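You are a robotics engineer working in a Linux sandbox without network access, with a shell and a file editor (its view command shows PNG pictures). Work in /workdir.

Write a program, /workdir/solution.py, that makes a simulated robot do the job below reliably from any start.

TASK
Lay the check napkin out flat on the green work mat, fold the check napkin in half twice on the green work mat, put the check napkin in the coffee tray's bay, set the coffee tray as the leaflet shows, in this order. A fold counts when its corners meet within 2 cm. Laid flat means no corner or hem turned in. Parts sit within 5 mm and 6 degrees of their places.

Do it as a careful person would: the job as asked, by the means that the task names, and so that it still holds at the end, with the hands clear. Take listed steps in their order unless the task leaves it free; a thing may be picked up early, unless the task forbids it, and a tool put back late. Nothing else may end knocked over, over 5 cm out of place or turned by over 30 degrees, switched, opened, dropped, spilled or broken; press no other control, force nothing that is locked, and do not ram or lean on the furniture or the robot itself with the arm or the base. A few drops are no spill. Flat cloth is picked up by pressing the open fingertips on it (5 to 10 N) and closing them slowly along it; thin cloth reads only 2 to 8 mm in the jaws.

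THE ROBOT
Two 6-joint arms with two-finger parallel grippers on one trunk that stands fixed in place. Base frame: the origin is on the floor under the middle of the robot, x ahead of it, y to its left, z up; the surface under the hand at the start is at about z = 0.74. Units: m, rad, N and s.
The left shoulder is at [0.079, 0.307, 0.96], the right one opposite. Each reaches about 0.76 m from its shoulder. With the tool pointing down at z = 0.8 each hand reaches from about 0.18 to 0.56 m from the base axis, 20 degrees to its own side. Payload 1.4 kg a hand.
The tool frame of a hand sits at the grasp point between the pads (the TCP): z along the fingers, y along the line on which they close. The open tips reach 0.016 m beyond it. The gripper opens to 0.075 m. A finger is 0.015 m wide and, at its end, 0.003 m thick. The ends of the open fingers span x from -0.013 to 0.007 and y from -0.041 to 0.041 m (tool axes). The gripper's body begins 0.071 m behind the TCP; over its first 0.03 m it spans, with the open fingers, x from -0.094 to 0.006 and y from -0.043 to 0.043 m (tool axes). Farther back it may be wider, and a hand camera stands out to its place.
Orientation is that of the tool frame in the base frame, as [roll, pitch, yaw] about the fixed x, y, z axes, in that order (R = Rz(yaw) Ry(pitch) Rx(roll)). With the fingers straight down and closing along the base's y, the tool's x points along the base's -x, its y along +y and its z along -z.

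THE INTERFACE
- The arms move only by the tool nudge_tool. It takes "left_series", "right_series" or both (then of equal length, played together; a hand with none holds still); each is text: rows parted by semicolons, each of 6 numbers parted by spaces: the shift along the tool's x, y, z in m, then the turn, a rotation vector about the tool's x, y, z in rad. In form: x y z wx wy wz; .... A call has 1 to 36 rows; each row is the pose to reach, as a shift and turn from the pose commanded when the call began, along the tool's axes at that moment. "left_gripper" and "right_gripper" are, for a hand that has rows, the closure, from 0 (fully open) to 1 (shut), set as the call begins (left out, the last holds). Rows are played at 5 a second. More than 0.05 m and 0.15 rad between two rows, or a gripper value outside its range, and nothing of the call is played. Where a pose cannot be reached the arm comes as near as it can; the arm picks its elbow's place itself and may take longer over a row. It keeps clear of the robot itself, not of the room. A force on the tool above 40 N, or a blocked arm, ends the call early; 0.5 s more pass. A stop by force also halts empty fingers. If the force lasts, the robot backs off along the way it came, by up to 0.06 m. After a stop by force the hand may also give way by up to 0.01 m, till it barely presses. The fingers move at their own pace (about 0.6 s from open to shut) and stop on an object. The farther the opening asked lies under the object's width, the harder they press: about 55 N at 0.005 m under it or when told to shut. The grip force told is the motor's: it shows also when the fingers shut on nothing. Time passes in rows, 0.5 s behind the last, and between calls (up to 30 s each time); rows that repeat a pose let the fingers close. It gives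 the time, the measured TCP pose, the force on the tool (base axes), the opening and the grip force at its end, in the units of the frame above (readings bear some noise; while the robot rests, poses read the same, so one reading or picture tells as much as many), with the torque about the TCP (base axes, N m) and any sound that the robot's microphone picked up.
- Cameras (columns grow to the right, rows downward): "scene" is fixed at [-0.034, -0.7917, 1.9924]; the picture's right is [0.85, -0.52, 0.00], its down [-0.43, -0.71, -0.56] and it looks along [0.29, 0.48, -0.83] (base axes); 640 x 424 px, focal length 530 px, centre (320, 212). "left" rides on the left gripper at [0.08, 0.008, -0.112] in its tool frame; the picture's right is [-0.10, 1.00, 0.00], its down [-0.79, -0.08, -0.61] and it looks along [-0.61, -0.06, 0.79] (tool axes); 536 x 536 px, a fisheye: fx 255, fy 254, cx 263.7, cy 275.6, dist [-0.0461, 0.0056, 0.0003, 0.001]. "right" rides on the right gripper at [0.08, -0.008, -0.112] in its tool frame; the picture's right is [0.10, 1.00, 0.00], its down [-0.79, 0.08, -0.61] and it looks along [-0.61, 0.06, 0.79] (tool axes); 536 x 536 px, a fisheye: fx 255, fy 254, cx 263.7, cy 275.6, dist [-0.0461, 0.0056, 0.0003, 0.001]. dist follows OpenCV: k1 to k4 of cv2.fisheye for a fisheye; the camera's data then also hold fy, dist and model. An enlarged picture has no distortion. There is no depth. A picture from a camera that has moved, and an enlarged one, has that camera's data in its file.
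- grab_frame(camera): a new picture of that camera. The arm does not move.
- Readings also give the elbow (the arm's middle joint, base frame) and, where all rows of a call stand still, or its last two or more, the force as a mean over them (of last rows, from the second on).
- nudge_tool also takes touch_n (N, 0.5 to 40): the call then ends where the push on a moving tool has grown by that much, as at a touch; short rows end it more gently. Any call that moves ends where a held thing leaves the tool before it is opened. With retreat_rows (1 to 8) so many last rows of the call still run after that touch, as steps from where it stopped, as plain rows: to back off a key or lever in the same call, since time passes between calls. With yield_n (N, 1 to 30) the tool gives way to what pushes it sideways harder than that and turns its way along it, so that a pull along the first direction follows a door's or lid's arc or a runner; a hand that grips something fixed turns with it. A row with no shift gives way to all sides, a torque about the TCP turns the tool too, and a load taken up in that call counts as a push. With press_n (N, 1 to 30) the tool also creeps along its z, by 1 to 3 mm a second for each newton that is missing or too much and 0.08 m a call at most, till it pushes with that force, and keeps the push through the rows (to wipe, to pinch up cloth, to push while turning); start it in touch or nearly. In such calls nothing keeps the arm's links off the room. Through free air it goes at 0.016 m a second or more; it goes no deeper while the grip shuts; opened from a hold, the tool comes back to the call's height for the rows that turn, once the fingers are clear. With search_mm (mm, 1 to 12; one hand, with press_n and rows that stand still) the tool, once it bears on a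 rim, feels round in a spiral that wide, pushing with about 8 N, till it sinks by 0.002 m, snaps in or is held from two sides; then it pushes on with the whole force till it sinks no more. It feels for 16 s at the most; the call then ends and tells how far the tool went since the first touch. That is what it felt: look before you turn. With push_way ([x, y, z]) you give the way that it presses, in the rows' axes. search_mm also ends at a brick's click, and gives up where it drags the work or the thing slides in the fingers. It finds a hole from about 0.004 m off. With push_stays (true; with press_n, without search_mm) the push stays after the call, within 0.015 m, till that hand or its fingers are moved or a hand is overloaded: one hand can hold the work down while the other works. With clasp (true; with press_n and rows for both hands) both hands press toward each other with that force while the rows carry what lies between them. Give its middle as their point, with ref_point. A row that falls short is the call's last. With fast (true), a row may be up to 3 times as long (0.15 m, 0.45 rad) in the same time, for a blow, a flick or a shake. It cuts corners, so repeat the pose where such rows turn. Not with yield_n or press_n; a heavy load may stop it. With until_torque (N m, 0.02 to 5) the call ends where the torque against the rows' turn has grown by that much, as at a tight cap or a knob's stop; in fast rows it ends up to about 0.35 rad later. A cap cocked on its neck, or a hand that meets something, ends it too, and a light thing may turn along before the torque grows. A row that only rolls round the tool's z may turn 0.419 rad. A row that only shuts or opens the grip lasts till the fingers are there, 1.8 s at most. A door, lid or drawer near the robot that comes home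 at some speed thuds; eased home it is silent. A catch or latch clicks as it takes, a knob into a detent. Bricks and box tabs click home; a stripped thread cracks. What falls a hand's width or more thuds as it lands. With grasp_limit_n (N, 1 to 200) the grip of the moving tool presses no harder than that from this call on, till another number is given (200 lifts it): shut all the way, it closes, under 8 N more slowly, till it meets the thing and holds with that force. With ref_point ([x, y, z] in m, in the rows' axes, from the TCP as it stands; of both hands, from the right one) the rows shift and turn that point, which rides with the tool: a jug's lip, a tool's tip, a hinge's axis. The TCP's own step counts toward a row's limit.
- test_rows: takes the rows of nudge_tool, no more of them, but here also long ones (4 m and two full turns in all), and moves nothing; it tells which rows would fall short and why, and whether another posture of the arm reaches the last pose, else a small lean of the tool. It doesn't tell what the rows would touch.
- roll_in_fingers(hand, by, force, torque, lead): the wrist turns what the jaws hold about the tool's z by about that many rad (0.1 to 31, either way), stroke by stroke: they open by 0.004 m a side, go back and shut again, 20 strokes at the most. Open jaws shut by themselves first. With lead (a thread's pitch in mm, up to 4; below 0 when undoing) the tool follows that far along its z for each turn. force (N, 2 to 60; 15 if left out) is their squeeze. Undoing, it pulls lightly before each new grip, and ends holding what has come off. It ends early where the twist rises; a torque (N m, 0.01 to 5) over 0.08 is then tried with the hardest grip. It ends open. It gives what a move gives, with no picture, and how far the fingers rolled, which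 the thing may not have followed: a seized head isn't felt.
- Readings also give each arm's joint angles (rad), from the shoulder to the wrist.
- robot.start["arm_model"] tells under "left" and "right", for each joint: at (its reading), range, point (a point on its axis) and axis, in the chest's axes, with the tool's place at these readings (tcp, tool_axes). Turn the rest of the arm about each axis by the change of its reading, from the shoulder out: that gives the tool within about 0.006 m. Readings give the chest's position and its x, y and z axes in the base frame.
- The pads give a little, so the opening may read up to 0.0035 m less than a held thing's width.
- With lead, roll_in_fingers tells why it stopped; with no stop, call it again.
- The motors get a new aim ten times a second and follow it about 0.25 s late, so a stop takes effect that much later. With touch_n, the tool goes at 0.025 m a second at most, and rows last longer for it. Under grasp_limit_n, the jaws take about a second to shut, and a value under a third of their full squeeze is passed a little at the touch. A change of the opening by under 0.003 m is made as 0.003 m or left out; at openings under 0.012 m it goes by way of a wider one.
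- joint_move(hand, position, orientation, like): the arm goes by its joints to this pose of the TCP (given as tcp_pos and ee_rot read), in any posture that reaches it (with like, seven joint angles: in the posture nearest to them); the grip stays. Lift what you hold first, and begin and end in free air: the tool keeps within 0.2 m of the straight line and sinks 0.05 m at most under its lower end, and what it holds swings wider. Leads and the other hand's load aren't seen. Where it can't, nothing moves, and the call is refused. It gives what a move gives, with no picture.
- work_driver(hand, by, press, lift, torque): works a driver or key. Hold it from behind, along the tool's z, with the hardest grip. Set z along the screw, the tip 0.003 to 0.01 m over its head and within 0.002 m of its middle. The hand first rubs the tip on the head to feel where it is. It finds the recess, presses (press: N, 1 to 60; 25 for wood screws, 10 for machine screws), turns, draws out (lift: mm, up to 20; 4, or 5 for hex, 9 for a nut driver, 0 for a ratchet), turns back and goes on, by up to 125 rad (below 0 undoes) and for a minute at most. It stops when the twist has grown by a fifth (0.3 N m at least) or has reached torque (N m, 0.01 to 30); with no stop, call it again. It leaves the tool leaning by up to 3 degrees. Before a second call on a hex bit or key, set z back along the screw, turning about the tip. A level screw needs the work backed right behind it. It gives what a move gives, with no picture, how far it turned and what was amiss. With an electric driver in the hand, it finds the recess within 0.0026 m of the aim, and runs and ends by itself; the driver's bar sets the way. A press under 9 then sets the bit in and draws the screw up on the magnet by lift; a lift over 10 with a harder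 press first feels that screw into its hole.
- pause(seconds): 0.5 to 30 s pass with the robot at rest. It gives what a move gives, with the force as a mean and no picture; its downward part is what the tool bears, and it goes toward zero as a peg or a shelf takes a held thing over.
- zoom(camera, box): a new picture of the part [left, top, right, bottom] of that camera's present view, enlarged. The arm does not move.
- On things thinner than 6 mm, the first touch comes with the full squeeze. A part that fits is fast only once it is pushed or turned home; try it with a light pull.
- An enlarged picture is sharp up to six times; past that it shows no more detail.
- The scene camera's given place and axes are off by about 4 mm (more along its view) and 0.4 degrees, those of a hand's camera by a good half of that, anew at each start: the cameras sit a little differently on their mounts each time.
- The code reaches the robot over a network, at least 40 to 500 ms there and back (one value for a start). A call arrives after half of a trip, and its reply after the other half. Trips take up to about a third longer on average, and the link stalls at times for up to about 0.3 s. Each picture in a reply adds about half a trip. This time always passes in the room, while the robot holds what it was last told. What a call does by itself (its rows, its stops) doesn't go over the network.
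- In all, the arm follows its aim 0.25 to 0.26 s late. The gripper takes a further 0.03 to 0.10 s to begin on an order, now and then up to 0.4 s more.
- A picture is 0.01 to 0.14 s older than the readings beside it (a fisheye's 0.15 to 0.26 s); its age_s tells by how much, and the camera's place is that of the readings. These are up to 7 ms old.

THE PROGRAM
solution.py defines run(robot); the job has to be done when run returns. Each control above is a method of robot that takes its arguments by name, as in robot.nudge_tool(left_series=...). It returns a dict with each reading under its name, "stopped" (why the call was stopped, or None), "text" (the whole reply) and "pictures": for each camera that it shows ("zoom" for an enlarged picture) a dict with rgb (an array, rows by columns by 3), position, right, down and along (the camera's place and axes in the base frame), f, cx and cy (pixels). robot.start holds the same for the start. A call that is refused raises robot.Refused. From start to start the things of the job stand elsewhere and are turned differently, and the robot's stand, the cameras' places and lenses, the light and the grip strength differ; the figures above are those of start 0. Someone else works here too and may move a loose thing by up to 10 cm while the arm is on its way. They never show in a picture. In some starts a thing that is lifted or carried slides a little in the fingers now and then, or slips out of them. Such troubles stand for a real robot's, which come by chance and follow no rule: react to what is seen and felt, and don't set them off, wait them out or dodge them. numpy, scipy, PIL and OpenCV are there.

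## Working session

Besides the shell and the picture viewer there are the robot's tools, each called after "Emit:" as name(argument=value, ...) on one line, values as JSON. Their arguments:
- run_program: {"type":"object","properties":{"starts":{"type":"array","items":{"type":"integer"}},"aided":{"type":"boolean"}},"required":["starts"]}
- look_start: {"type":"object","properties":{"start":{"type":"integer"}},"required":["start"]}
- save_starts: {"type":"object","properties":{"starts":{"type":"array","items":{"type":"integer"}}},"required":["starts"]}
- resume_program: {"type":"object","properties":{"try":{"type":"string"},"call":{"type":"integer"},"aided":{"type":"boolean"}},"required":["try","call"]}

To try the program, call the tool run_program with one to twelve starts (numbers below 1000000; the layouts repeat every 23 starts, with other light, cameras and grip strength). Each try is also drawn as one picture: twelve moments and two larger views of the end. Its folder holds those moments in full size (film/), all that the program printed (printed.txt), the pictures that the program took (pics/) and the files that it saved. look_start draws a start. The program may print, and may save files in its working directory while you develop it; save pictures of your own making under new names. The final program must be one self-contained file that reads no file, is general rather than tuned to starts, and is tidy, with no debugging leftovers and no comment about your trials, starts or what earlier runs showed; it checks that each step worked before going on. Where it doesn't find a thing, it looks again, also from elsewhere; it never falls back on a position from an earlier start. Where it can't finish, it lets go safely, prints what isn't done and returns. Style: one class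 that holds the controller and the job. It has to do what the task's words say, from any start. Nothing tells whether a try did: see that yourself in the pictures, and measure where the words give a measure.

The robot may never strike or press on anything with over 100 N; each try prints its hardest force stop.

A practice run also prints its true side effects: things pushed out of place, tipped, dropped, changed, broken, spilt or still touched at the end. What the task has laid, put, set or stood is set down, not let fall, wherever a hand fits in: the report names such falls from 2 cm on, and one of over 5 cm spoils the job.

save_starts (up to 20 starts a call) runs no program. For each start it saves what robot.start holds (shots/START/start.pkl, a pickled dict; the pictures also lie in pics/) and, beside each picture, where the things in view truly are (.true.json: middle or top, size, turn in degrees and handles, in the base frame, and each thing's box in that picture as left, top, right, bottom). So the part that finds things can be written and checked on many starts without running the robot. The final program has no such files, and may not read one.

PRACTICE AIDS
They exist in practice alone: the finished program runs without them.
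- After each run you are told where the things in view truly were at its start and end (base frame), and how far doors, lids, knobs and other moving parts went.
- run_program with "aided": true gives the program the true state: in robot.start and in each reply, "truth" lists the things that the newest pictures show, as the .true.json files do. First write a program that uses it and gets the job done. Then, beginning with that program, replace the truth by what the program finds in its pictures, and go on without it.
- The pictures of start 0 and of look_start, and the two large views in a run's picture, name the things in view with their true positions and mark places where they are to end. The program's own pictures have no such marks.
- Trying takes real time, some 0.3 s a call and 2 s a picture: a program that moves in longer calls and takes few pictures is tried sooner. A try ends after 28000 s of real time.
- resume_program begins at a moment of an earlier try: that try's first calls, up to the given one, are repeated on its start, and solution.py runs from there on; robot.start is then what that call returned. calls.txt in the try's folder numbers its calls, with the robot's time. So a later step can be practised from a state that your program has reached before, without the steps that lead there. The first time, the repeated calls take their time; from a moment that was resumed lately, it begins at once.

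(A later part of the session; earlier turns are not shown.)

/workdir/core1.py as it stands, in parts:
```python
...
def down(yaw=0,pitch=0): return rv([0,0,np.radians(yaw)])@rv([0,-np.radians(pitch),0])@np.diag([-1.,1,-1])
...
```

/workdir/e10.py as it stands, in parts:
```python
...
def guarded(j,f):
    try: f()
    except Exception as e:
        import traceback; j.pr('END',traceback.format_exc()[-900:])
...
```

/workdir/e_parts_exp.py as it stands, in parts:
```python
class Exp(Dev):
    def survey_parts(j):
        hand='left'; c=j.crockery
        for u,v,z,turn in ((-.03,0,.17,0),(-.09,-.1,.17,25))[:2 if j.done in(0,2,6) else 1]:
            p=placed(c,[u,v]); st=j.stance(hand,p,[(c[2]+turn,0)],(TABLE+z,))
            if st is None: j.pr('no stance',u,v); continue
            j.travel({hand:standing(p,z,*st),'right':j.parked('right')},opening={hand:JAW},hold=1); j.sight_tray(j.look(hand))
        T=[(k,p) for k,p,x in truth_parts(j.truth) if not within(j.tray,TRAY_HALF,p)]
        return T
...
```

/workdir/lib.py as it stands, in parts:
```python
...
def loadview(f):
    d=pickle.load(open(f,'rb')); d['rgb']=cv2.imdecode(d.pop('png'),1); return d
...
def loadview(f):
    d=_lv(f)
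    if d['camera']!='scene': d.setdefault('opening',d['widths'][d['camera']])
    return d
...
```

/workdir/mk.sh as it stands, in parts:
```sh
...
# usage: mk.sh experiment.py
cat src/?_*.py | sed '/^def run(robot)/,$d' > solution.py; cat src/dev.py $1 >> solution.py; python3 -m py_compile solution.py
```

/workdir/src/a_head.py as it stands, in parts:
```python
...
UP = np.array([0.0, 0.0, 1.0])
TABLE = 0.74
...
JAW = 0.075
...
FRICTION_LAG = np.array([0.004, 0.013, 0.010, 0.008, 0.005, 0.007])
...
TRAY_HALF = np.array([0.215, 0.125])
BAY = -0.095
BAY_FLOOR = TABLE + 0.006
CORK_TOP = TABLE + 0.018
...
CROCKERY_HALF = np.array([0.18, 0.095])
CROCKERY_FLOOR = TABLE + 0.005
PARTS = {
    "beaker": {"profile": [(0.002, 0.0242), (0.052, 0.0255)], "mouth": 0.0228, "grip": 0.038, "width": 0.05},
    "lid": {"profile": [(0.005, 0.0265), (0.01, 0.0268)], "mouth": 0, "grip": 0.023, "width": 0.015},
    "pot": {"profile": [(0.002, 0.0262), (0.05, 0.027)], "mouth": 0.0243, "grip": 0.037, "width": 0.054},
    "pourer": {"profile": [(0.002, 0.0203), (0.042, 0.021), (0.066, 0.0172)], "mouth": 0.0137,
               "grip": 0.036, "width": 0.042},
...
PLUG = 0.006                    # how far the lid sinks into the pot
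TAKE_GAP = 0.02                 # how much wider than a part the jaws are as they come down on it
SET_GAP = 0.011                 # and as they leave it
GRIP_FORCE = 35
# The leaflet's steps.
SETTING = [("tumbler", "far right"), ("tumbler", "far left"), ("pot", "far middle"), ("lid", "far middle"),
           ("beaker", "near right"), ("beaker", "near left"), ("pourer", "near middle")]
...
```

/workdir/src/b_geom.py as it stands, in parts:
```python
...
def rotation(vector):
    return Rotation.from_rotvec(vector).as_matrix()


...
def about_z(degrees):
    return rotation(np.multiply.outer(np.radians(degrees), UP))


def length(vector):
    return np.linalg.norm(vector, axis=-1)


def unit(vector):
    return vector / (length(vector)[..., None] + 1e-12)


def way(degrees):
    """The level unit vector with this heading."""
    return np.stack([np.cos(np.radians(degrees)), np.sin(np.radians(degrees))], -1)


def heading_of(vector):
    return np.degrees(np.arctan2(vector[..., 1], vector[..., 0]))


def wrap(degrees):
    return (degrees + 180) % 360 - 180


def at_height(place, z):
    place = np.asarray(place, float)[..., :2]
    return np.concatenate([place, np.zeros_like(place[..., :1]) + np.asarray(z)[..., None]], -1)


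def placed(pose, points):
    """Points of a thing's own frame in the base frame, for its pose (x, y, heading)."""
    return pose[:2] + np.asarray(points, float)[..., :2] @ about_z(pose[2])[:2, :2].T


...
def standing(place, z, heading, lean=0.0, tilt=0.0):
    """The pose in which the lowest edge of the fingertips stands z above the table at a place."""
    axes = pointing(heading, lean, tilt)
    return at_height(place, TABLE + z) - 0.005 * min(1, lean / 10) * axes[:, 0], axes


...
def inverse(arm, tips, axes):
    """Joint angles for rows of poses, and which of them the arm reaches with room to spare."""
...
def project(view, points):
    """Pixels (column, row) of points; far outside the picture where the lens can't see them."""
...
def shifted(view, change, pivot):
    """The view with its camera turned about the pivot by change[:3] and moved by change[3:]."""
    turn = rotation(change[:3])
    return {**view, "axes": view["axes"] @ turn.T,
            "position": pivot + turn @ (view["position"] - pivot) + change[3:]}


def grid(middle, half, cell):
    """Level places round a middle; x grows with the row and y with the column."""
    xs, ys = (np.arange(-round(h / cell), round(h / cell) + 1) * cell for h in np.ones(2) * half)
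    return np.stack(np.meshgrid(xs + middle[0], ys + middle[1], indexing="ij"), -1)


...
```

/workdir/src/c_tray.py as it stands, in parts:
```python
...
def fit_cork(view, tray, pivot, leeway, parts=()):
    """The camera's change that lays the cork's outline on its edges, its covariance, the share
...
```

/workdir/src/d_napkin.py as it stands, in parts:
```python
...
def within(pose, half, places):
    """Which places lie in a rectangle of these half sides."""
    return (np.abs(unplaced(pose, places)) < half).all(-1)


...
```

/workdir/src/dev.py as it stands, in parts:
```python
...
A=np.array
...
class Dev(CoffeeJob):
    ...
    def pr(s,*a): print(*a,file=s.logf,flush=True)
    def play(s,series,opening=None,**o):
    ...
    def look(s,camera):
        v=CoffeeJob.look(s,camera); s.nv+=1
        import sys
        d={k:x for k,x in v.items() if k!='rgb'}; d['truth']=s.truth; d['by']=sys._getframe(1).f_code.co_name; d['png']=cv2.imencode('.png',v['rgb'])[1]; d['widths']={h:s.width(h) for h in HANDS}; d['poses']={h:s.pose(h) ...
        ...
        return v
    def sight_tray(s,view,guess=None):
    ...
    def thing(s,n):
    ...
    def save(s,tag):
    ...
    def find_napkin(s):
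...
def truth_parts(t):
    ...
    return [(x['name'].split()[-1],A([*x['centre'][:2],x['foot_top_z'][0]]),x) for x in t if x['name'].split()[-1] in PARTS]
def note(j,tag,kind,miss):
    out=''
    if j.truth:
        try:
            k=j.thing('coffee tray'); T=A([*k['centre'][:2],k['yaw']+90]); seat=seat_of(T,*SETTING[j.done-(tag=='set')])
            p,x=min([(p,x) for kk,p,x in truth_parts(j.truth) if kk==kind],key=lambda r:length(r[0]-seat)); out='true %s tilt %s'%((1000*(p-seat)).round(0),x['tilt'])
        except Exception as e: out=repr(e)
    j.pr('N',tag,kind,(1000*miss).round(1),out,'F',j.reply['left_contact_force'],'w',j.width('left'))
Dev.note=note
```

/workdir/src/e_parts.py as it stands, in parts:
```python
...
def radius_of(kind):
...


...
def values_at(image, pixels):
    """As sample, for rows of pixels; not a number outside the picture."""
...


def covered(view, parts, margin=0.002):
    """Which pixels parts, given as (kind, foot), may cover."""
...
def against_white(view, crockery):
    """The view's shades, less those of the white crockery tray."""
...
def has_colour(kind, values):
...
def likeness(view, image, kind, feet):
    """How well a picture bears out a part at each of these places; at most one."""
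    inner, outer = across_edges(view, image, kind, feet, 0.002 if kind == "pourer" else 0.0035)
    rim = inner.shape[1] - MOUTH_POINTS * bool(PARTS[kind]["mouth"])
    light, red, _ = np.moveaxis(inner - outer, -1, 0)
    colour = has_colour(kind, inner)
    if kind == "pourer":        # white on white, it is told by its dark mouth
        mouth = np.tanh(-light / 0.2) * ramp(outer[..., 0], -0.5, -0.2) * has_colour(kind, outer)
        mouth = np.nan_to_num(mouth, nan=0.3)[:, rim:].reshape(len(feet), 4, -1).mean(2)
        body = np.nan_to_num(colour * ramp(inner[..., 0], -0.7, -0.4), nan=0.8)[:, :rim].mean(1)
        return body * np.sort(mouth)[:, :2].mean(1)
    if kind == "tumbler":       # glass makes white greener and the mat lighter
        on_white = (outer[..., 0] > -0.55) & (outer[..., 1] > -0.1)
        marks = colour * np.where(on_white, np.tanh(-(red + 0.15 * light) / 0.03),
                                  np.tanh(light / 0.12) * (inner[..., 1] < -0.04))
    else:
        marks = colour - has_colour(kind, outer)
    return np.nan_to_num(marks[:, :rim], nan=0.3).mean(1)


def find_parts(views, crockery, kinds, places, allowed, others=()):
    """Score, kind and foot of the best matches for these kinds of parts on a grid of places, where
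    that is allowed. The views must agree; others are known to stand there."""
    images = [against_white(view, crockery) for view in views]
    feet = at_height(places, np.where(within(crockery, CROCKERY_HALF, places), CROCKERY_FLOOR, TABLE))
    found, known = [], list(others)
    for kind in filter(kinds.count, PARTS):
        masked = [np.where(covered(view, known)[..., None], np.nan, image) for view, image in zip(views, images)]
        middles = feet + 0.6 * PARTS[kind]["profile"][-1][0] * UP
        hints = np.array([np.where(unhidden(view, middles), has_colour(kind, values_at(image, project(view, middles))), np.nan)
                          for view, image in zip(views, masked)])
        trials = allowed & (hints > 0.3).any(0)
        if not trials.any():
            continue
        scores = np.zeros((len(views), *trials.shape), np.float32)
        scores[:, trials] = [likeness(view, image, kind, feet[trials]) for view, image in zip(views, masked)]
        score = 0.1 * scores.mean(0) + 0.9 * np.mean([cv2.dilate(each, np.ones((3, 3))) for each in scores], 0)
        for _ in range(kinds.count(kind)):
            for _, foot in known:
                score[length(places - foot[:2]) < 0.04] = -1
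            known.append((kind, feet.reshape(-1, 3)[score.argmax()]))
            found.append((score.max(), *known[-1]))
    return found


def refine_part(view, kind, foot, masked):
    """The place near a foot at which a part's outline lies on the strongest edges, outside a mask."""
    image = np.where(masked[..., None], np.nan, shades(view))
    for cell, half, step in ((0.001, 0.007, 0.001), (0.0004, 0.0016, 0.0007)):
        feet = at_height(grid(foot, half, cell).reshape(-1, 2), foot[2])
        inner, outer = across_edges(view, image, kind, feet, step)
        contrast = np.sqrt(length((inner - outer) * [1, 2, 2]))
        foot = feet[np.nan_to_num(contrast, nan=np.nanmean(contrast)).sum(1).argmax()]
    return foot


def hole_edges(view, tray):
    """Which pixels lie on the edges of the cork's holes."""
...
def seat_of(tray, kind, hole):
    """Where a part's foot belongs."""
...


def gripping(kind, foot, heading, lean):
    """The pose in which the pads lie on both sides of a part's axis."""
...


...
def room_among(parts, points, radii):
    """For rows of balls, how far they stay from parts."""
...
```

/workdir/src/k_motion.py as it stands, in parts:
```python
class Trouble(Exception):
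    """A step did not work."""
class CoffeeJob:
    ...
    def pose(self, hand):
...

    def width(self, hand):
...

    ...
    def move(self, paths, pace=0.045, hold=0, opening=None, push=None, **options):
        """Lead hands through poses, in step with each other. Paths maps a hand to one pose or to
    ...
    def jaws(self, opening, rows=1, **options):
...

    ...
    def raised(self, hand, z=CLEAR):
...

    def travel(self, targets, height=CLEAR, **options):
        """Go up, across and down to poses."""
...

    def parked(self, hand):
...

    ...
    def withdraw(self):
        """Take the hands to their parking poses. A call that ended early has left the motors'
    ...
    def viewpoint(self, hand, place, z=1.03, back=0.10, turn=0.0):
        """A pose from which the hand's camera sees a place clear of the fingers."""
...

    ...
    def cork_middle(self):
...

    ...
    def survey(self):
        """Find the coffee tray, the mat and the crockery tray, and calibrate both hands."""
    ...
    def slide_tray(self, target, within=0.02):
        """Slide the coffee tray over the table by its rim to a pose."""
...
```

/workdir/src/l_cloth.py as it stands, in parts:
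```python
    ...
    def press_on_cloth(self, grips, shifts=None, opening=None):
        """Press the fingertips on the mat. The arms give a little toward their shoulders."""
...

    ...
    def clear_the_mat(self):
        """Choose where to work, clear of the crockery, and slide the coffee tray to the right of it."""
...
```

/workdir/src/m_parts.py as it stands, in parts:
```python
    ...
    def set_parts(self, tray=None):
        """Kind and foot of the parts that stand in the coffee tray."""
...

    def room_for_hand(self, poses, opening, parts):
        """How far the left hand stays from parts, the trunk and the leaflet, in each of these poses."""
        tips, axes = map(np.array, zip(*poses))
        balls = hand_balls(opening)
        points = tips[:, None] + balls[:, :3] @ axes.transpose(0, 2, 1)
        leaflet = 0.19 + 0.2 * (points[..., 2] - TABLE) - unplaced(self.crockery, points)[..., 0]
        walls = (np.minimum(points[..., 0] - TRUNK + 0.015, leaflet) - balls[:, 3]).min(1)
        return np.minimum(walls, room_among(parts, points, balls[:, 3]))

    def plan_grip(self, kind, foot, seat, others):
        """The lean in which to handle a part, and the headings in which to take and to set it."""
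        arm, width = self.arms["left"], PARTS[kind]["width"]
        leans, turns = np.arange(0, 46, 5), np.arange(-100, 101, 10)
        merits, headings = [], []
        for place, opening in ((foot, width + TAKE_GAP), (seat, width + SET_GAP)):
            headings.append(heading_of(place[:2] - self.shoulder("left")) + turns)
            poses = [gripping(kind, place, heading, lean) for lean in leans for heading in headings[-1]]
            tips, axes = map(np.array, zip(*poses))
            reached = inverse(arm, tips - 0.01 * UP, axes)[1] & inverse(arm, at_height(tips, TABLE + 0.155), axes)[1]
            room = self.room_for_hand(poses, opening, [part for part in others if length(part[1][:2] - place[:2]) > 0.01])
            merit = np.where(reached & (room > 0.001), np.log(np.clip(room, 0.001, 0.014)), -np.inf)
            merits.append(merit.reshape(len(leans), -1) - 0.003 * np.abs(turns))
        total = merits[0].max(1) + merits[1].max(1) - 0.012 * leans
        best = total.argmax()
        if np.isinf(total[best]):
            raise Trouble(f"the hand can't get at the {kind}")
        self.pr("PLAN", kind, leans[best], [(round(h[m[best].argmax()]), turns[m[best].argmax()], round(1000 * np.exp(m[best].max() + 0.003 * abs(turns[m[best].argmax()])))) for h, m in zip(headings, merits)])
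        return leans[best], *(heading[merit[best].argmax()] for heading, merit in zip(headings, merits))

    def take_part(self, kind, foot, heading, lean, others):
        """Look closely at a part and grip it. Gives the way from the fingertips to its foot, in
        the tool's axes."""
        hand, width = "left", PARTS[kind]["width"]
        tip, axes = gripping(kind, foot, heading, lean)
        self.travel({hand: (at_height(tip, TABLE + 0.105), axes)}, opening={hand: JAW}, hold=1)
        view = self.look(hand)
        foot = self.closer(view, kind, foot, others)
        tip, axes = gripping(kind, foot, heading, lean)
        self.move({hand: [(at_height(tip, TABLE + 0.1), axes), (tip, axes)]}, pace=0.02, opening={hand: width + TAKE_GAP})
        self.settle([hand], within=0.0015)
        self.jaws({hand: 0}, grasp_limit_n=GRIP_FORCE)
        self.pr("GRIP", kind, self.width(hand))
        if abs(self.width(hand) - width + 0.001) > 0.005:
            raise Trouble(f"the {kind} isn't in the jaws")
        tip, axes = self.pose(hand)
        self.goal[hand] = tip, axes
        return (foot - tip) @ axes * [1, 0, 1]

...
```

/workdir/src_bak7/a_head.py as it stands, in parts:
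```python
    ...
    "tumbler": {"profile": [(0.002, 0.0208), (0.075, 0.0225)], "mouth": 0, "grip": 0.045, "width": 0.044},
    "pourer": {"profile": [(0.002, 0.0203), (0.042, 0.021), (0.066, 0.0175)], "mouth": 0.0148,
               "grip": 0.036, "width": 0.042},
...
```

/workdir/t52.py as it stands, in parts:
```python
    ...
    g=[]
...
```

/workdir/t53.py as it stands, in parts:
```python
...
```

```bash
cd /workdir; python3 - <<'E'
p='src/e_parts.py'; s=open(p).read()
a=s.index('def find_parts('); b=s.index('def refine_part(')
s=s[:a]+'''def find_parts(views, crockery, kinds, places, allowed, others=()):
    """Score, kind and foot of the best matches for these kinds of parts on a grid of places, where
    that is allowed. Two of the views must agree; others are known to stand there."""
    images = [against_white(view, crockery) for view in views]
    on_tray = within(crockery, CROCKERY_HALF, places)
    feet = at_height(places, np.where(on_tray, CROCKERY_FLOOR, TABLE))
    found, known = [], list(others)
    for kind in filter(kinds.count, PARTS):
        middles = feet + 0.6 * PARTS[kind]["profile"][-1][0] * UP
        masked = [np.where(covered(view, known)[..., None], np.nan, image) for view, image in zip(views, images)]
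        trials = allowed & np.any([has_colour(kind, values_at(image, project(view, middles))) > 0.3
                                   for view, image in zip(views, masked)], 0)
        scores = np.zeros((len(views), *trials.shape), np.float32)
        if trials.any():
            scores[:, trials] = [likeness(view, image, kind, feet[trials]) for view, image in zip(views, masked)]
        nearby = np.sort([cv2.dilate(each, np.ones((3, 3))) for each in scores], 0)
        score = (0.1 * scores.mean(0) + 0.9 * nearby[-2:].mean(0)) * np.where(on_tray, 1, 0.8)
        for _ in range(kinds.count(kind)):
            for other, foot in known:
                score[length(places - foot[:2]) < radius_of(kind) + radius_of(other) - 0.003] = 0
            known.append((kind, feet.reshape(-1, 3)[score.argmax()]))
            found.append((score.max(), *known[-1]))
    return found


'''+s[b:]
open(p,'w').write(s)

p='src/m_parts.py'; s=open(p).read()
a=s.index('    def take_part(')
s=s[:a]+'''    def survey_parts(self):
        """Kind and foot of the parts that are still to be set; of two alike, the plainer one first."""
        hand, kinds, views = "left", [kind for kind, _ in SETTING[self.done:]], []
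        places = placed(self.crockery, grid((-0.03, 0), CROCKERY_HALF + [0.04, 0.09], 0.003))
        for *place, z, turn in ((-0.03, 0, 0.17, 0), (-0.09, -0.1, 0.17, 25), (-0.03, 0.1, 0.17, -25),
                                (0.04, -0.06, 0.19, 15), (-0.1, 0, 0.22, 0)):
            place = placed(self.crockery, place)
            stance = self.stance(hand, place, [(self.crockery[2] + turn, 0)], (TABLE + z,))
            if not stance:
                continue
            self.travel({hand: standing(place, z, *stance), "right": self.parked("right")},
                        opening={hand: JAW}, hold=1)
            views.append(self.look(hand))
            self.sight_tray(views[-1])
            if len(views) > 1:
                found = find_parts(list(map(self.calibrated, views)), self.crockery, kinds, places,
                                   ~within(self.tray, TRAY_HALF + 0.015, places), self.set_parts())
                self.found(found)
                if min(score for score, _, _ in found) > 0.5:
                    break
        return [(kind, foot) for score, kind, foot in found if score > 0.35]

    def carried(self, offset):
        """Where a point is that rides with the left hand."""
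        tip, axes = self.pose("left")
        return tip + axes @ offset

    def approach(self, target, axes, offset, within):
        """Bring a point that rides with the left hand down to a target. Each joint turns one way
        only, so that friction holds the arm back alike on the further way down."""
        hand, arm = "left", self.arms["left"]
        tip = target - axes @ offset + max(0, self.goal[hand][0][2] - self.pose(hand)[0][2]) * UP
        self.move({hand: (tip + 0.018 * UP, axes)}, pace=0.02)
        for _ in range(5):
            joints, reached = inverse(arm, tip + np.outer((0.018, 0.008, 0), UP), [axes] * 3)
            if not reached.all():
                raise Trouble("a pose is out of reach")
            lag = np.sign(joints[2] - joints[0]) * FRICTION_LAG
            self.play({hand: list(joints[[0, 0, 0, 1, 2]] + np.outer((-1.5, -1.5, 0.5, 1, 1), lag))})
            arm.update(joints=joints[2], lag=lag)
            self.goal[hand] = tip, axes
            miss = self.carried(offset) - target
            self.pr("APPR", (1000 * miss).round(1))
            if length(miss * [1, 1, 0.4]) < within:
                return
            tip = tip - 0.8 * miss

    def lower(self, foot, offset):
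        """Go straight down from an approach till the part in the jaws would bear at this level."""
        tip, axes = self.goal["left"]
        self.move({"left": (tip + (foot[2] - self.carried(offset)[2] - 0.003) * UP, axes)}, pace=0.004)

    def holds(self, kind):
        return abs(self.width("left") - PARTS[kind]["width"] + 0.001) < 0.005

    def take_part(self, kind, foot, heading, lean, others):
        """Look closely at a part and grip it. Gives the way from the fingertips to its foot, in
        the tool's axes."""
        hand = "left"
        tip, axes = gripping(kind, foot, heading, lean)
        self.travel({hand: (at_height(tip, TABLE + 0.11), axes)}, opening={hand: JAW}, hold=1)
        view, near = self.look(hand), grid(foot, 0.016, 0.002)
        ahead = [part for part in others if length(part[1] - view["position"]) < length(foot - view["position"])]
        score, _, foot = find_parts([view], self.crockery, [kind], near, True, ahead)[0]
        if score < 0.3:
            raise Trouble(f"the {kind} has moved")
        foot = refine_part(view, kind, foot, covered(view, ahead, 0))
        self.note("close %.2f" % score, kind, foot)
        tip, axes = gripping(kind, foot, heading, lean)
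        self.move({hand: (at_height(tip, TABLE + 0.1), axes)}, opening={hand: PARTS[kind]["width"] + TAKE_GAP})
        self.approach(tip, axes, np.zeros(3), within=0.0025)
        self.jaws({hand: 0}, grasp_limit_n=GRIP_FORCE)
        self.pr("GRIP", kind, self.width(hand))
        if not self.holds(kind):
            raise Trouble(f"the {kind} isn't in the jaws")
        self.goal[hand] = tip, axes = self.pose(hand)
        return (foot - tip) @ axes * [1, 0, 1]

    def carry_part(self, kind, offset, seat, heading, others):
        """Carry the part in the jaws over a seat, as low as the others and the arm's sag allow."""
        hand = "left"
        tip, axes = self.goal[hand]
        foot = tip + axes @ offset
        shares = np.linspace(0, 1, 25)
        turned = about_z(shares * wrap(heading - heading_of(axes[:, 1]) + 90)) @ axes
        ring = at_height(radius_of(kind) * way(np.arange(0, 360, 20)), 0.0)
        for z in np.arange(max(seat[2], BAY_FLOOR) + 0.027, TABLE + 0.1, 0.005):
            feet = at_height(foot + shares[:, None] * (seat - foot), z)
            tips = feet - turned @ offset
            room = np.minimum(room_among(others, feet[:, None] + ring, 0),
                              self.room_for_hand(tips, turned, self.width(hand), others))
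            if room.min() > max(0.009, min(0.013, room[0], room[-1]) - 0.001):
                break
        self.pr("CARRY", kind, round(z - TABLE, 3), room.min().round(3))
        poses = list(zip(tips + SAG * UP, turned))
        self.move({hand: poses[0]}, pace=0.015)
        self.move({hand: poses[3::3]}, pace=0.03, hold=1)
        if not self.holds(kind):
            raise Trouble(f"the {kind} has slipped")

    def sight_seat(self, kind, hole, offset, resting_at=None):
        """Where the left hand's camera sees the seat of the part in the jaws, and the way from the
        fingertips to the part's foot; that is measured anew if the foot rests at a known height."""
        view = self.look("left")
        tip, axes = view["hand"]
        parts = self.set_parts() + [(kind, tip + axes @ offset)]
        leeway = np.array([0.012, 0.012, 0.03, 0.008, 0.008, 0.004])
        change, _, share, miss = fit_cork(view, self.tray, tip, leeway, parts)
        if share < 0.4 or miss > 0.5:
            raise Trouble("the coffee tray has moved")
        seat, turn = seat_of(self.tray, kind, hole), rotation(change[:3])
        seen = tip + (seat - change[3:] - tip) @ turn
        self.pr("SEAT", kind, "share %.2f miss %.2f" % (share, miss), (1000 * (seen - seat)).round(1), np.degrees(change[:3]).round(1))
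        self.note("held", kind, tip + axes @ offset - seen)
        if resting_at:
            fitted = shifted(view, change, tip)
            foot = at_height(tip + change[3:] + turn @ axes @ offset, resting_at)
            foot = refine_part(fitted, kind, foot, hole_edges(fitted, self.tray))
            self.pr("REST", (1000 * (foot - seat)).round(1), (1000 * ((foot - tip - change[3:]) @ turn @ axes - offset)).round(1))
            offset = (foot - tip - change[3:]) @ turn @ axes
        return seen, offset

    def seat_part(self, kind, hole, offset):
        """Lower the part in the jaws into its seat. Where it comes to bear on the rim, see by how
        much it is off and try again."""
        hand, depth = "left", PLUG if kind == "lid" else CORK_TOP - BAY_FLOOR
        axes = self.goal[hand][1]
        seat, offset = self.sight_seat(kind, hole, offset)
        for _ in range(5):
            self.approach(seat + (depth + 0.007) * UP, axes, offset, within=0.001)
            self.note("over", kind, self.carried(offset) - seat)
            self.lower(seat, offset)
            self.note("down", kind, self.carried(offset) - seat)
            if self.carried(offset)[2] < seat[2] + 0.45 * depth:
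                return
            seat, offset = self.sight_seat(kind, hole, offset, seat_of(self.tray, kind, hole)[2] + depth)
            self.move({hand: self.raised(hand, self.goal[hand][0][2] + depth + 0.015)})
        raise Trouble(f"the {kind} doesn't go into its place")

    def set_part(self):
        """Do the leaflet's next step. A part that can't be set is put back."""
        hand, (kind, hole) = "left", SETTING[self.done]
        loose = self.survey_parts()
        foot = next((foot for found, foot in loose if found == kind), None)
        if foot is None:
            raise Trouble(f"the {kind} isn't found")
        others = [part for part in loose if part[1] is not foot] + self.set_parts()
        seat = seat_of(self.tray, kind, hole)
        lean, take, put = self.plan_grip(kind, foot, seat, others)
        offset = None
        try:
            offset = self.take_part(kind, foot, take, lean, others)
            self.carry_part(kind, offset, seat, put, others)
            self.seat_part(kind, hole, offset)
            self.done += 1
        except Trouble as trouble:
            self.pr("FAILED", trouble)
            if offset is not None and self.holds(kind):
                self.carry_part(kind, offset, foot, take, others)
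                self.approach(foot + 0.012 * UP, self.goal[hand][1], offset, within=0.003)
                self.lower(foot, offset)
            raise
        finally:
            self.jaws({hand: PARTS[kind]["width"] + SET_GAP})
            self.move({hand: self.raised(hand)}, pace=0.025, hold=1)
        self.look(hand)
        self.note("set", kind, np.zeros(3))

    def set_the_tray(self):
        """Bring the coffee tray beside the crockery and go through the leaflet's steps."""
        for _ in range(len(SETTING) + 8):
            try:
                self.slide_tray(self.beside, within=0.05 if self.done else 0.02)
                self.set_part()
            except Trouble as trouble:
                self.pr("FAILED", trouble)
                self.withdraw()
            if self.done == len(SETTING):
                return
            self.save("p%d" % self.done)
        raise Trouble("the coffee tray can't be set")
'''
s=s.replace('''    def room_for_hand(self, poses, opening, parts):
        """How far the left hand stays from parts, the trunk and the leaflet, in each of these poses."""
        tips, axes = map(np.array, zip(*poses))
''','''    def room_for_hand(self, tips, axes, opening, parts):
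        """How far the left hand stays from parts, the trunk and the leaflet, in rows of poses."""
''')
s=s.replace('self.room_for_hand(poses, opening, [part','self.room_for_hand(tips, axes, opening, [part')
open(p,'w').write(s)
p='src/a_head.py'; s=open(p).read()
s=s.replace('GRIP_FORCE = 35\n','GRIP_FORCE = 35\nSAG = 0.012                     # how far an arm may sink under a part\'s weight\n')
open(p,'w').write(s)
p='src/dev.py'; s=open(p).read()
a=s.index('def note(')
s=s[:a]+'''def note(j,tag,kind,miss):
    out=''
    if j.truth:
        try:
            if tag.startswith('close'):
                p=min([p for kk,p,x in truth_parts(j.truth) if kk==kind],key=lambda p:length(p-miss)); miss=miss-p
            else:
                k=j.thing('coffee tray'); T=A([*k['centre'][:2],k['yaw']+90]); seat=seat_of(T,*SETTING[j.done-(tag=='set')])
                p,x=min([(p,x) for kk,p,x in truth_parts(j.truth) if kk==kind],key=lambda r:length(r[0]-seat)); out='true %s tilt %s'%((1000*(p-seat)).round(0),x['tilt'])
        except Exception as e: out=repr(e)
    j.pr('N',tag,kind,(1000*miss).round(1),out,'F',j.reply['left_contact_force'],'w',j.width('left'))
Dev.note=note
def found(j,r):
    T=truth_parts(j.truth) if j.truth else []
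    j.pr('FOUND',*['%s %.2f/%d'%(k[:3],s,min(999,1000*min([length(q[:2]-p[:2]) for kk,q,_ in T if kk==k]+[9]))) for s,k,p in r])
Dev.found=found
'''
open(p,'w').write(s)
E
python3 t52.py 092 091 2>&1 | cut -c1-200
cat > t55.py <<'E'
from t52 import *
for pat in sys.argv[1:]:
 for f in sorted(glob.glob('runs/'+pat+'*/view*.pkl')):
    v=loadview(f)
    if v['by']!='take_part': continue
    ct=thing(v['truth'],'crockery tray'); P=A([*ct['centre'][:2],ct['yaw']+90]); T=truth_parts(v['truth'])
    kind,foot=min(T,key=lambda t:length(t[1][:2]-v['hand'][0][:2])); others=[t for t in T if t[1] is not foot]
    ahead=[part for part in others if length(part[1] - v["position"]) < length(foot - v["position"])]
    s,_,p=find_parts([v],P,[kind],grid(foot,.016,.002),True,ahead)[0]; q=refine_part(v,kind,p,covered(v,ahead,0))
    fal=[find_parts([v],P,[kind],grid(foot+d,.016,.002),True,ahead)[0][0] for d in ([.045,0,0],[-.045,0,0],[0,.045,0],[0,-.045,0])]
    print(f[5:-4],kind,'%.2f'%s,(1000*(p-foot)).round(1),(1000*(q-foot)).round(1),A(fal).round(2))
E
python3 t55.py 091 092
```

```text
092_10/013 2  bea 0.91/3   bea 0.87/2   lid 0.95/2   pot 0.64/0   pou 0.84/4   pou 0.24/137 tum 0.74/0   tum 0.73/3   tum 0.35/40  1.3s
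092_17/013 2  bea 0.83/2   bea 0.79/1   lid 0.99/2   pot 0.61/3   pou 0.65/3   pou 0.31/56  tum 0.57/1   tum 0.47/0   tum 0.32/42  1.4s
092_17/018 1  bea 0.81/2   bea 0.66/4   lid 1.00/2   pot 0.71/5   pou 0.74/1   pou 0.30/92  tum 0.43/5   tum 0.33/138 0.4s
092_17/022 2  bea 0.84/2   bea 0.71/4   lid 0.98/2   pot 0.58/3   pou 0.58/1   pou 0.27/58  tum 0.32/999 1.3s
092_17/027 1  bea 0.80/2   bea 0.63/3   lid 1.00/2   pou 0.64/1   pou 0.29/54  tum 0.38/999 0.4s
092_17/031 1  bea 0.93/2   bea 0.71/1   pou 0.41/1   pou 0.30/54  tum 0.43/999 0.4s
092_17/035 1  bea 0.89/2   pou 0.72/1   pou 0.32/53  tum 0.32/999 0.4s
092_17/039 2  pou 0.63/1   pou 0.26/96  tum 0.32/999 1.2s
092_3/013 2  bea 0.93/4   bea 0.77/1   lid 0.98/2   pot 0.71/3   pou 0.68/4   pou 0.26/78  tum 0.60/1   tum 0.52/5   tum 0.35/47  1.3s
092_6/013 2  bea 0.89/2   bea 0.81/1   lid 1.00/2   pot 0.67/4   pou 0.85/2   pou 0.34/81  tum 0.56/3   tum 0.34/45  tum 0.30/51  1.2s
091_6/013 4  bea 0.91/2   bea 0.85/1   lid 0.99/2   pot 0.62/4   pou 0.80/2   pou 0.34/84  tum 0.55/3   tum 0.32/43  tum 0.30/49  1.2s
091_6/020 1  bea 0.90/2   bea 0.23/31  lid 0.96/2   pot 0.71/2   pou 0.28/168 pou 0.28/43  tum 0.56/2   tum 0.35/41  0.4s
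091_start6/view017 tumbler 0.91 [2. 6. 0.] [1.6 4.  0. ] [0.38 0.37 0.16 0.21]
091_start6/view021 tumbler 0.78 [-2.  0.  0.] [-0.2  1.4  0. ] [0.28 0.22 0.03 0.2 ]
092_start10/view015 tumbler 0.90 [10.  2.  0.] [6. 1. 0.] [0.44 0.34 0.24 0.16]
092_start17/view015 tumbler 0.80 [8. 0. 0.] [3.  1.6 0. ] [0.33 0.24 0.21 0.13]
092_start17/view019 tumbler 0.77 [2. 2. 0.] [1.2 2.6 0. ] [0.18 0.2  0.14 0.31]
092_start17/view024 pot 0.66 [2. 0. 0.] [0.6 1.4 0. ] [0.15 0.   0.08 0.08]
092_start17/view028 lid 1.00 [0. 0. 0.] [0. 1. 0.] [0. 0. 0. 0.]
092_start17/view032 beaker 0.85 [ 2. -2.  0.] [0.6 0.  0. ] [0.21 0.11 0.   0.1 ]
092_start17/view036 beaker 0.79 [-2.  4.  0.] [-1.   3.4  0. ] [0.13 0.05 0.09 0.  ]
092_start17/view041 pourer 0.30 [-2.  0.  0.] [1.  1.4 0. ] [0.05 0.14 0.12 0.07]
092_start3/view015 tumbler 0.85 [6. 2. 0.] [1.4 3.6 0. ] [0.34 0.17 0.15 0.18]
092_start6/view015 tumbler 0.56 [4. 2. 0.] [2.4 4.6 0. ] [0.34 0.27 0.17 0.17]
```

```bash
cd /workdir; sed -i 's/K=5; x0,y0=(c-50).astype(int); crop=cv2.resize(v\[.rgb.\]\[y0:y0+100,x0:x0+100/K=3; x0,y0=(c-80).astype(int); crop=cv2.resize(v["rgb"][y0:y0+160,x0:x0+160/' t53.py; python3 t53.py 092_start17:41,31,27
```

```text
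092_start17:41,31,27 41 best 0.57 [2. 0. 0.] near 0.57 [2. 0. 0.]
092_start17:41,31,27 31 best 0.60 [0. 0. 0.] near 0.60 [0. 0. 0.]
092_start17:41,31,27 27 best 0.82 [0. 2. 0.] near 0.82 [0. 2. 0.]
```

View /workdir/v/a.png

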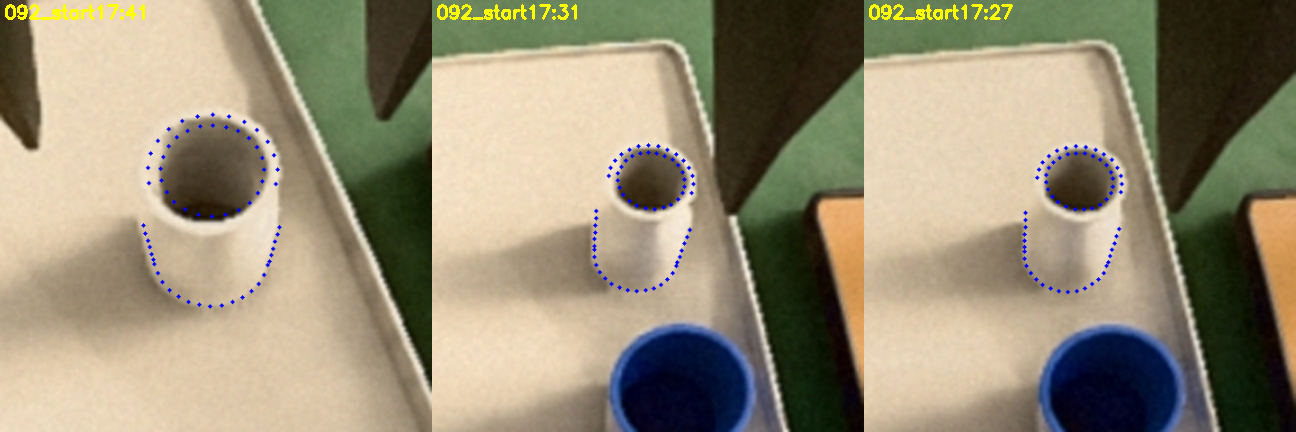

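```bash
cd /workdir; python3 - <<'E'
p='src/e_parts.py'; s=open(p).read()
s=s.replace('''        middles = feet + 0.6 * PARTS[kind]["profile"][-1][0] * UP
        masked = [np.where(covered(view, known)[..., None], np.nan, image) for view, image in zip(views, images)]
        trials = allowed & np.any([has_colour(kind, values_at(image, project(view, middles))) > 0.3
                                   for view, image in zip(views, masked)], 0)
''','''        masked = [np.where(covered(view, known)[..., None], np.nan, image) for view, image in zip(views, images)]
        walls = [project(view, feet + 0.5 * PARTS[kind]["profile"][1][0] * UP
                         + 0.7 * radius_of(kind) * unit((view["position"] - feet) * [1, 1, 0])) for view in views]
        trials = allowed & np.any([has_colour(kind, values_at(*pair)) > 0.3 for pair in zip(masked, walls)], 0)
''')
s=s.replace('0.002 if kind == "pourer"','0.0022 if kind == "pourer"')
open(p,'w').write(s)
p='src/a_head.py'; s=open(p).read()
s=s.replace('"mouth": 0.0137','"mouth": 0.0143').replace('(0.066, 0.0172)','(0.066, 0.0175)')
open(p,'w').write(s)
p='src/m_parts.py'; s=open(p).read()
s=s.replace('''        if score < 0.3:
            raise Trouble(f"the {kind} has moved")''','''        if score < (0.45 if kind == "tumbler" else 0.3):
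            raise Trouble(f"the {kind} has moved")''')
open(p,'w').write(s)
E
python3 t52.py 092 091 2>&1 | cut -c1-200; python3 t55.py 091 092
cat > e_parts_exp.py <<'E'
def crude(j):
    n=j.find_napkin(); h='right'; p=n['places'][np.unravel_index(n['depth'].argmax(),n['depth'].shape)]
    st=j.stance(h,p,[(0,0),(30,5),(-30,5)]); j.travel({h:standing(p,.09,*st)},opening={h:.07}); j.press_on_cloth({h:(p,*st)}); j.jaws({h:0},grasp_limit_n=200)
    b=placed(j.tray,[BAY+.01,0]); j.move({h:[standing(p,.3,*st),standing(b,.3,0,10),standing(b+[.03,.03],.2,0,10),standing(b+[.02,-.04],.12,0,10),standing(b,.05,0,10)]},pace=.04,slips=True); j.jaws({h:.05}); j.move({h:j.raised(h)})
def run(robot):
    j=Dev(robot)
    def f():
        j.survey(); j.clear_the_mat(); crude(j); j.save('bay')
        j.set_the_tray()
        for z,b,t in((.98,.1,0),(.98,.02,30)): j.travel({'left':j.viewpoint('left',j.cork_middle(),z,b,t)},hold=1); j.sight_tray(j.look('left'))
        j.slide_tray(j.aside); j.slide_tray(j.home); j.withdraw()
    guarded(j,f)
E
cp e_parts_exp.py e.py; cat ex.py e.py > e10.py; ./mk.sh e10.py
```

```text
092_10/013 2  bea 0.91/3   bea 0.87/2   lid 0.95/2   pot 0.64/0   pou 0.92/4   pou 0.25/122 tum 0.74/0   tum 0.73/3   tum 0.35/42  1.3s
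092_17/013 2  bea 0.83/2   bea 0.79/1   lid 0.99/2   pot 0.61/3   pou 0.77/3   pou 0.33/56  tum 0.57/1   tum 0.47/0   tum 0.33/66  1.6s
092_17/018 1  bea 0.81/2   bea 0.66/4   lid 1.00/2   pot 0.71/5   pou 0.98/1   pou 0.31/54  tum 0.61/4   tum 0.33/138 0.5s
092_17/022 2  bea 0.84/2   bea 0.71/4   lid 0.98/2   pot 0.58/3   pou 0.78/1   pou 0.29/58  tum 0.32/999 1.4s
092_17/027 1  bea 0.80/2   bea 0.63/3   lid 1.00/2   pou 0.95/1   pou 0.34/54  tum 0.38/999 0.5s
092_17/031 1  bea 0.93/2   bea 0.71/1   pou 0.81/1   pou 0.36/54  tum 0.43/999 0.5s
092_17/035 1  bea 0.89/2   pou 0.97/1   pou 0.35/53  tum 0.32/999 0.5s
092_17/039 2  pou 0.82/1   pou 0.29/60  tum 0.30/999 1.6s
092_3/013 2  bea 0.93/4   bea 0.77/1   lid 0.98/2   pot 0.71/3   pou 0.84/4   pou 0.27/56  tum 0.62/5   tum 0.49/4   tum 0.35/36  1.6s
092_6/013 2  bea 0.89/2   bea 0.81/1   lid 1.00/2   pot 0.67/4   pou 0.88/2   pou 0.34/81  tum 0.56/3   tum 0.31/51  tum 0.30/42  1.3s
091_6/013 4  bea 0.91/2   bea 0.85/1   lid 0.99/2   pot 0.62/4   pou 0.86/2   pou 0.33/84  tum 0.55/3   tum 0.30/48  tum 0.30/63  1.5s
091_6/020 1  bea 0.90/2   bea 0.30/47  lid 0.96/2   pot 0.71/2   pou 0.28/170 pou 0.28/43  tum 0.56/2   tum 0.35/41  0.4s
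091_start6/view017 tumbler 0.91 [2. 6. 0.] [1.6 4.  0. ] [0.38 0.37 0.16 0.21]
091_start6/view021 tumbler 0.78 [-2.  0.  0.] [-0.2  1.4  0. ] [0.28 0.22 0.07 0.2 ]
092_start10/view015 tumbler 0.90 [10.  2.  0.] [6. 1. 0.] [0.44 0.34 0.24 0.17]
092_start17/view015 tumbler 0.80 [8. 0. 0.] [3.  1.6 0. ] [0.36 0.24 0.21 0.24]
092_start17/view019 tumbler 0.77 [2. 2. 0.] [1.2 2.6 0. ] [0.18 0.2  0.14 0.31]
092_start17/view024 pot 0.66 [2. 0. 0.] [0.6 1.4 0. ] [0.15 0.   0.08 0.09]
092_start17/view028 lid 1.00 [0. 0. 0.] [0. 1. 0.] [0.09 0.   0.   0.09]
092_start17/view032 beaker 0.85 [ 2. -2.  0.] [0.6 0.  0. ] [0.21 0.   0.   0.1 ]
092_start17/view036 beaker 0.79 [-2.  4.  0.] [-1.   3.4  0. ] [0.13 0.   0.09 0.05]
092_start17/view041 pourer 0.97 [2. 0. 0.] [1.8 0.2 0. ] [0.04 0.17 0.16 0.1 ]
092_start3/view015 tumbler 0.85 [6. 2. 0.] [1.4 3.6 0. ] [0.34 0.17 0.15 0.19]
092_start6/view015 tumbler 0.56 [4. 2. 0.] [2.4 4.6 0. ] [0.34 0.27 0.17 0.14]
```

Emit:
run_program(starts=[10,26,29,35,44], aided=true)

```text
start 10: the program ran to its end; ended at 1000 s after 632 calls; force stops 0; side effects: none; picture: runs/095_start10/film.png
truly, at the start (base frame, m): check napkin middle [0.531, 0.085, 0.763], its own corners [[0.57, 0.213, 0.743], [0.539, 0.096, 0.74], [0.422, -0.01, 0.741], [0.577, 0.076, 0.751]], 20% lying open; green work mat top [0.57, 0.1, 0.74], turned 0.0 degrees; coffee tray's bay top [0.458, -0.276, 0.746], turned -84.0 degrees; coffee tray middle [0.552, -0.266, 0.75], turned -84.0 degrees; blue coffee beaker middle [0.413, 0.469, 0.771], turned -95.0 degrees; blue coffee beaker middle [0.49, 0.377, 0.771], turned -95.0 degrees; cream pourer middle [0.575, 0.37, 0.778], turned -95.0 degrees; small tumbler middle [0.582, 0.455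, 0.782], turned -95.0 degrees; small tumbler middle [0.659, 0.363, 0.782], turned -95.0 degrees; yellow sugar pot middle [0.497, 0.462, 0.77], turned -95.0 degrees; sugar pot lid middle [0.405, 0.385, 0.759], turned -95.0 degrees; crockery tray middle [0.536, 0.416, 0.746], turned -95.0 degrees
truly, at the end (base frame, m): check napkin middle [0.465, -0.281, 0.767], its own corners [[0.444, -0.259, 0.746], [0.488, -0.27, 0.748], [0.392, -0.307, 0.746], [0.513, -0.295, 0.781]], 17% lying open; green work mat top [0.57, 0.1, 0.74], turned 0.0 degrees; coffee tray's bay top [0.449, -0.283, 0.746], turned -84.0 degrees; coffee tray middle [0.544, -0.274, 0.75], turned -84.0 degrees; blue coffee beaker middle [0.616, -0.341, 0.772], turned 145.0 degrees; blue coffee beaker middle [0.6, -0.192, 0.772], turned 104.0 degrees; cream pourer middle [0.607, -0.266, 0.779], turned 159.0 degrees; small tumbler middle [0.69, -0.182, 0.783], turned 149.0 degrees; small tumbler middle [0.705, -0.333, 0.783], turned 157.0 degrees; yellow sugar pot middle [0.698, -0.257, 0.771], turned 154.0 degrees; sugar pot lid middle [0.698, -0.256, 0.803], turned -166.0 degrees; crockery tray middle [0.536, 0.416, 0.746], turned -95.0 degrees

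start 26: the program ran to its end; ended at 564 s after 327 calls; force stops 0; side effects: none; picture: runs/095_start26/film.png
truly, at the start (base frame, m): check napkin middle [0.425, 0.035, 0.762], its own corners [[0.462, 0.161, 0.741], [0.439, 0.046, 0.74], [0.321, -0.051, 0.747], [0.468, 0.016, 0.775]], 21% lying open; green work mat top [0.47, 0.05, 0.74], turned 0.0 degrees; coffee tray's bay top [0.346, -0.141, 0.746], turned -94.0 degrees; coffee tray middle [0.441, -0.147, 0.75], turned -94.0 degrees; blue coffee beaker middle [0.29, 0.402, 0.771], turned -78.0 degrees; blue coffee beaker middle [0.391, 0.337, 0.771], turned -78.0 degrees; cream pourer middle [0.474, 0.356, 0.778], turned -78.0 degrees; small tumbler middle [0.456, 0.439, 0.782], turned -78.0 degrees; small tumbler middle [0.557, 0.374, 0.782], turned -78.0 degrees; yellow sugar pot middle [0.373, 0.42, 0.77], turned -78.0 degrees; sugar pot lid middle [0.308, 0.319, 0.759], turned -78.0 degrees; crockery tray middle [0.423, 0.388, 0.746], turned -78.0 degrees
truly, at the end (base frame, m): check napkin middle [0.37, -0.171, 0.77], its own corners [[0.341, -0.072, 0.747], [0.436, -0.202, 0.758], [0.456, -0.139, 0.747], [0.345, -0.222, 0.747]], 16% lying open; green work mat top [0.47, 0.05, 0.74], turned 0.0 degrees; coffee tray's bay top [0.36, -0.143, 0.746], turned -97.0 degrees; coffee tray middle [0.454, -0.154, 0.75], turned -97.0 degrees; blue coffee beaker middle [0.509, -0.236, 0.772], turned 125.0 degrees; blue coffee beaker middle [0.528, -0.087, 0.772], turned 146.0 degrees; cream pourer middle [0.519, -0.163, 0.779], turned -178.0 degrees; small tumbler middle [0.617, -0.098, 0.783], turned 127.0 degrees; small tumbler middle [0.598, -0.248, 0.783], turned 169.0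 degrees; yellow sugar pot middle [0.607, -0.174, 0.771], turned 46.0 degrees; sugar pot lid middle [0.606, -0.173, 0.803], turned 160.0 degrees; crockery tray middle [0.423, 0.388, 0.746], turned -78.0 degrees

start 29: the program ran to its end; ended at 124 s after 70 calls; force stops 0; side effects: none; picture: runs/095_start29/film.png
truly, at the start (base frame, m): check napkin middle [0.481, -0.065, 0.763], its own corners [[0.52, 0.063, 0.743], [0.489, -0.054, 0.74], [0.372, -0.16, 0.741], [0.527, -0.074, 0.751]], 20% lying open; coffee tray's bay top [0.478, -0.372, 0.746], turned -104.0 degrees; coffee tray middle [0.57, -0.395, 0.75], turned -104.0 degrees; blue coffee beaker middle [0.364, 0.262, 0.771], turned -82.0 degrees; blue coffee beaker middle [0.459, 0.189, 0.771], turned -82.0 degrees; cream pourer middle [0.543, 0.2, 0.778], turned -82.0 degrees; small tumbler middle [0.532, 0.285, 0.782], turned -82.0 degrees; small tumbler middle [0.628, 0.212, 0.782], turned -82.0 degrees; yellow sugar pot middle [0.448, 0.273, 0.77], turned -82.0 degrees; sugar pot lid middle [0.375, 0.178, 0.759], turned -82.0 degrees; crockery tray middle [0.496, 0.237, 0.746], turned -82.0 degrees
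truly, at the end (base frame, m): check napkin middle [0.407, -0.196, 0.767], its own corners [[0.365, -0.239, 0.746], [0.402, -0.15, 0.747], [0.443, -0.249, 0.746], [0.388, -0.168, 0.801]], 18% lying open; green work mat top [0.52, -0.05, 0.74], turned 0.0 degrees; coffee tray's bay top [0.4, -0.208, 0.746], turned 0.0 degrees; coffee tray middle [0.4, -0.113, 0.75], turned 0.0 degrees; blue coffee beaker middle [0.364, 0.262, 0.771], turned -82.0 degrees; blue coffee beaker middle [0.459, 0.189, 0.771], turned -82.0 degrees; cream pourer middle [0.543, 0.2, 0.778], turned -82.0 degrees; small tumbler middle [0.476, 0.042, 0.783], turned -112.0 degrees; small tumbler middle [0.628, 0.212, 0.782], turned -82.0 degrees; yellow sugar pot middle [0.448, 0.273, 0.77], turned -82.0 degrees; sugar pot lid middle [0.375, 0.178, 0.759], turned -82.0 degrees; crockery tray middle [0.496, 0.237, 0.746], turned -82.0 degrees; coffee tray leaflet middle [0.819, 0.102, 0.873], turned -88.0 degrees

start 35: the program ran to its end; ended at 905 s after 619 calls; force stops 0; side effects: none; picture: runs/095_start35/film.png
truly, at the start (base frame, m): check napkin middle [0.377, 0.035, 0.762], its own corners [[0.417, 0.16, 0.743], [0.388, 0.046, 0.74], [0.271, -0.059, 0.743], [0.425, 0.03, 0.768]], 21% lying open; green work mat top [0.42, 0.05, 0.74], turned 0.0 degrees; coffee tray's bay top [0.32, -0.197, 0.746], turned -89.0 degrees; coffee tray middle [0.415, -0.196, 0.75], turned -89.0 degrees; blue coffee beaker middle [0.261, 0.419, 0.771], turned -89.0 degrees; blue coffee beaker middle [0.347, 0.335, 0.771], turned -89.0 degrees; cream pourer middle [0.432, 0.337, 0.778], turned -89.0 degrees; small tumbler middle [0.431, 0.422, 0.782], turned -89.0 degrees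; small tumbler middle [0.517, 0.338, 0.782], turned -89.0 degrees; yellow sugar pot middle [0.346, 0.42, 0.77], turned -89.0 degrees; sugar pot lid middle [0.262, 0.334, 0.759], turned -89.0 degrees; crockery tray middle [0.389, 0.379, 0.746], turned -89.0 degrees
truly, at the end (base frame, m): check napkin middle [0.345, -0.031, 0.769], its own corners [[0.31, -0.074, 0.747], [0.328, -0.001, 0.766], [0.359, -0.121, 0.747], [0.323, -0.003, 0.777]], 15% lying open; green work mat top [0.42, 0.05, 0.74], turned 0.0 degrees; coffee tray's bay top [0.338, -0.061, 0.746], turned 0.0 degrees; coffee tray middle [0.338, 0.034, 0.75], turned 0.0 degrees; blue coffee beaker middle [0.413, 0.099, 0.772], turned -177.0 degrees; blue coffee beaker middle [0.263, 0.099, 0.772], turned -162.0 degrees; cream pourer middle [0.426, 0.332, 0.778], turned -92.0 degrees; small tumbler middle [0.415, 0.189, 0.783], turned -125.0 degrees; small tumbler middle [0.264, 0.19, 0.783], turned -153.0 degrees; yellow sugar pot middle [0.338, 0.189, 0.771], turned -123.0 degrees; sugar pot lid middle [0.337, 0.189, 0.803], turned -58.0 degrees; crockery tray middle [0.389, 0.379, 0.746], turned -89.0 degrees

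start 44: the program ran to its end; ended at 528 s after 283 calls; force stops 0; side effects: none; picture: runs/095_start44/film.png
truly, at the start (base frame, m): check napkin middle [0.48, 0.084, 0.764], its own corners [[0.519, 0.213, 0.743], [0.489, 0.096, 0.74], [0.37, -0.002, 0.747], [0.528, 0.073, 0.758]], 21% lying open; green work mat top [0.52, 0.1, 0.74], turned 0.0 degrees; coffee tray's bay top [0.413, -0.095, 0.746], turned -91.0 degrees; coffee tray middle [0.508, -0.097, 0.75], turned -91.0 degrees; blue coffee beaker middle [0.346, 0.502, 0.771], turned -87.0 degrees; blue coffee beaker middle [0.435, 0.422, 0.771], turned -87.0 degrees; cream pourer middle [0.52, 0.426, 0.778], turned -87.0 degrees; small tumbler middle [0.516, 0.511, 0.782], turned -87.0 degrees; small tumbler middle [0.605, 0.431, 0.782], turned -87.0 degrees; yellow sugar pot middle [0.431, 0.507, 0.77], turned -87.0 degrees; sugar pot lid middle [0.351, 0.417, 0.759], turned -87.0 degrees; crockery tray middle [0.476, 0.466, 0.746], turned -87.0 degrees
truly, at the end (base frame, m): check napkin middle [0.412, -0.098, 0.767], its own corners [[0.478, -0.081, 0.748], [0.428, -0.127, 0.768], [0.423, -0.057, 0.747], [0.405, -0.048, 0.746]], 14% lying open; green work mat top [0.52, 0.1, 0.74], turned 0.0 degrees; coffee tray's bay top [0.413, -0.099, 0.746], turned -93.0 degrees; coffee tray middle [0.508, -0.104, 0.75], turned -93.0 degrees; blue coffee beaker middle [0.569, -0.182, 0.772], turned 154.0 degrees; blue coffee beaker middle [0.577, -0.032, 0.772], turned 127.0 degrees; cream pourer middle [0.573, -0.107, 0.779], turned 155.0 degrees; small tumbler middle [0.666, -0.037, 0.783], turned 136.0 degrees; small tumbler middle [0.659, -0.187, 0.783], turned 152.0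 degrees; yellow sugar pot middle [0.662, -0.112, 0.771], turned 135.0 degrees; sugar pot lid middle [0.661, -0.112, 0.803], turned 152.0 degrees; crockery tray middle [0.476, 0.466, 0.746], turned -87.0 degrees
```

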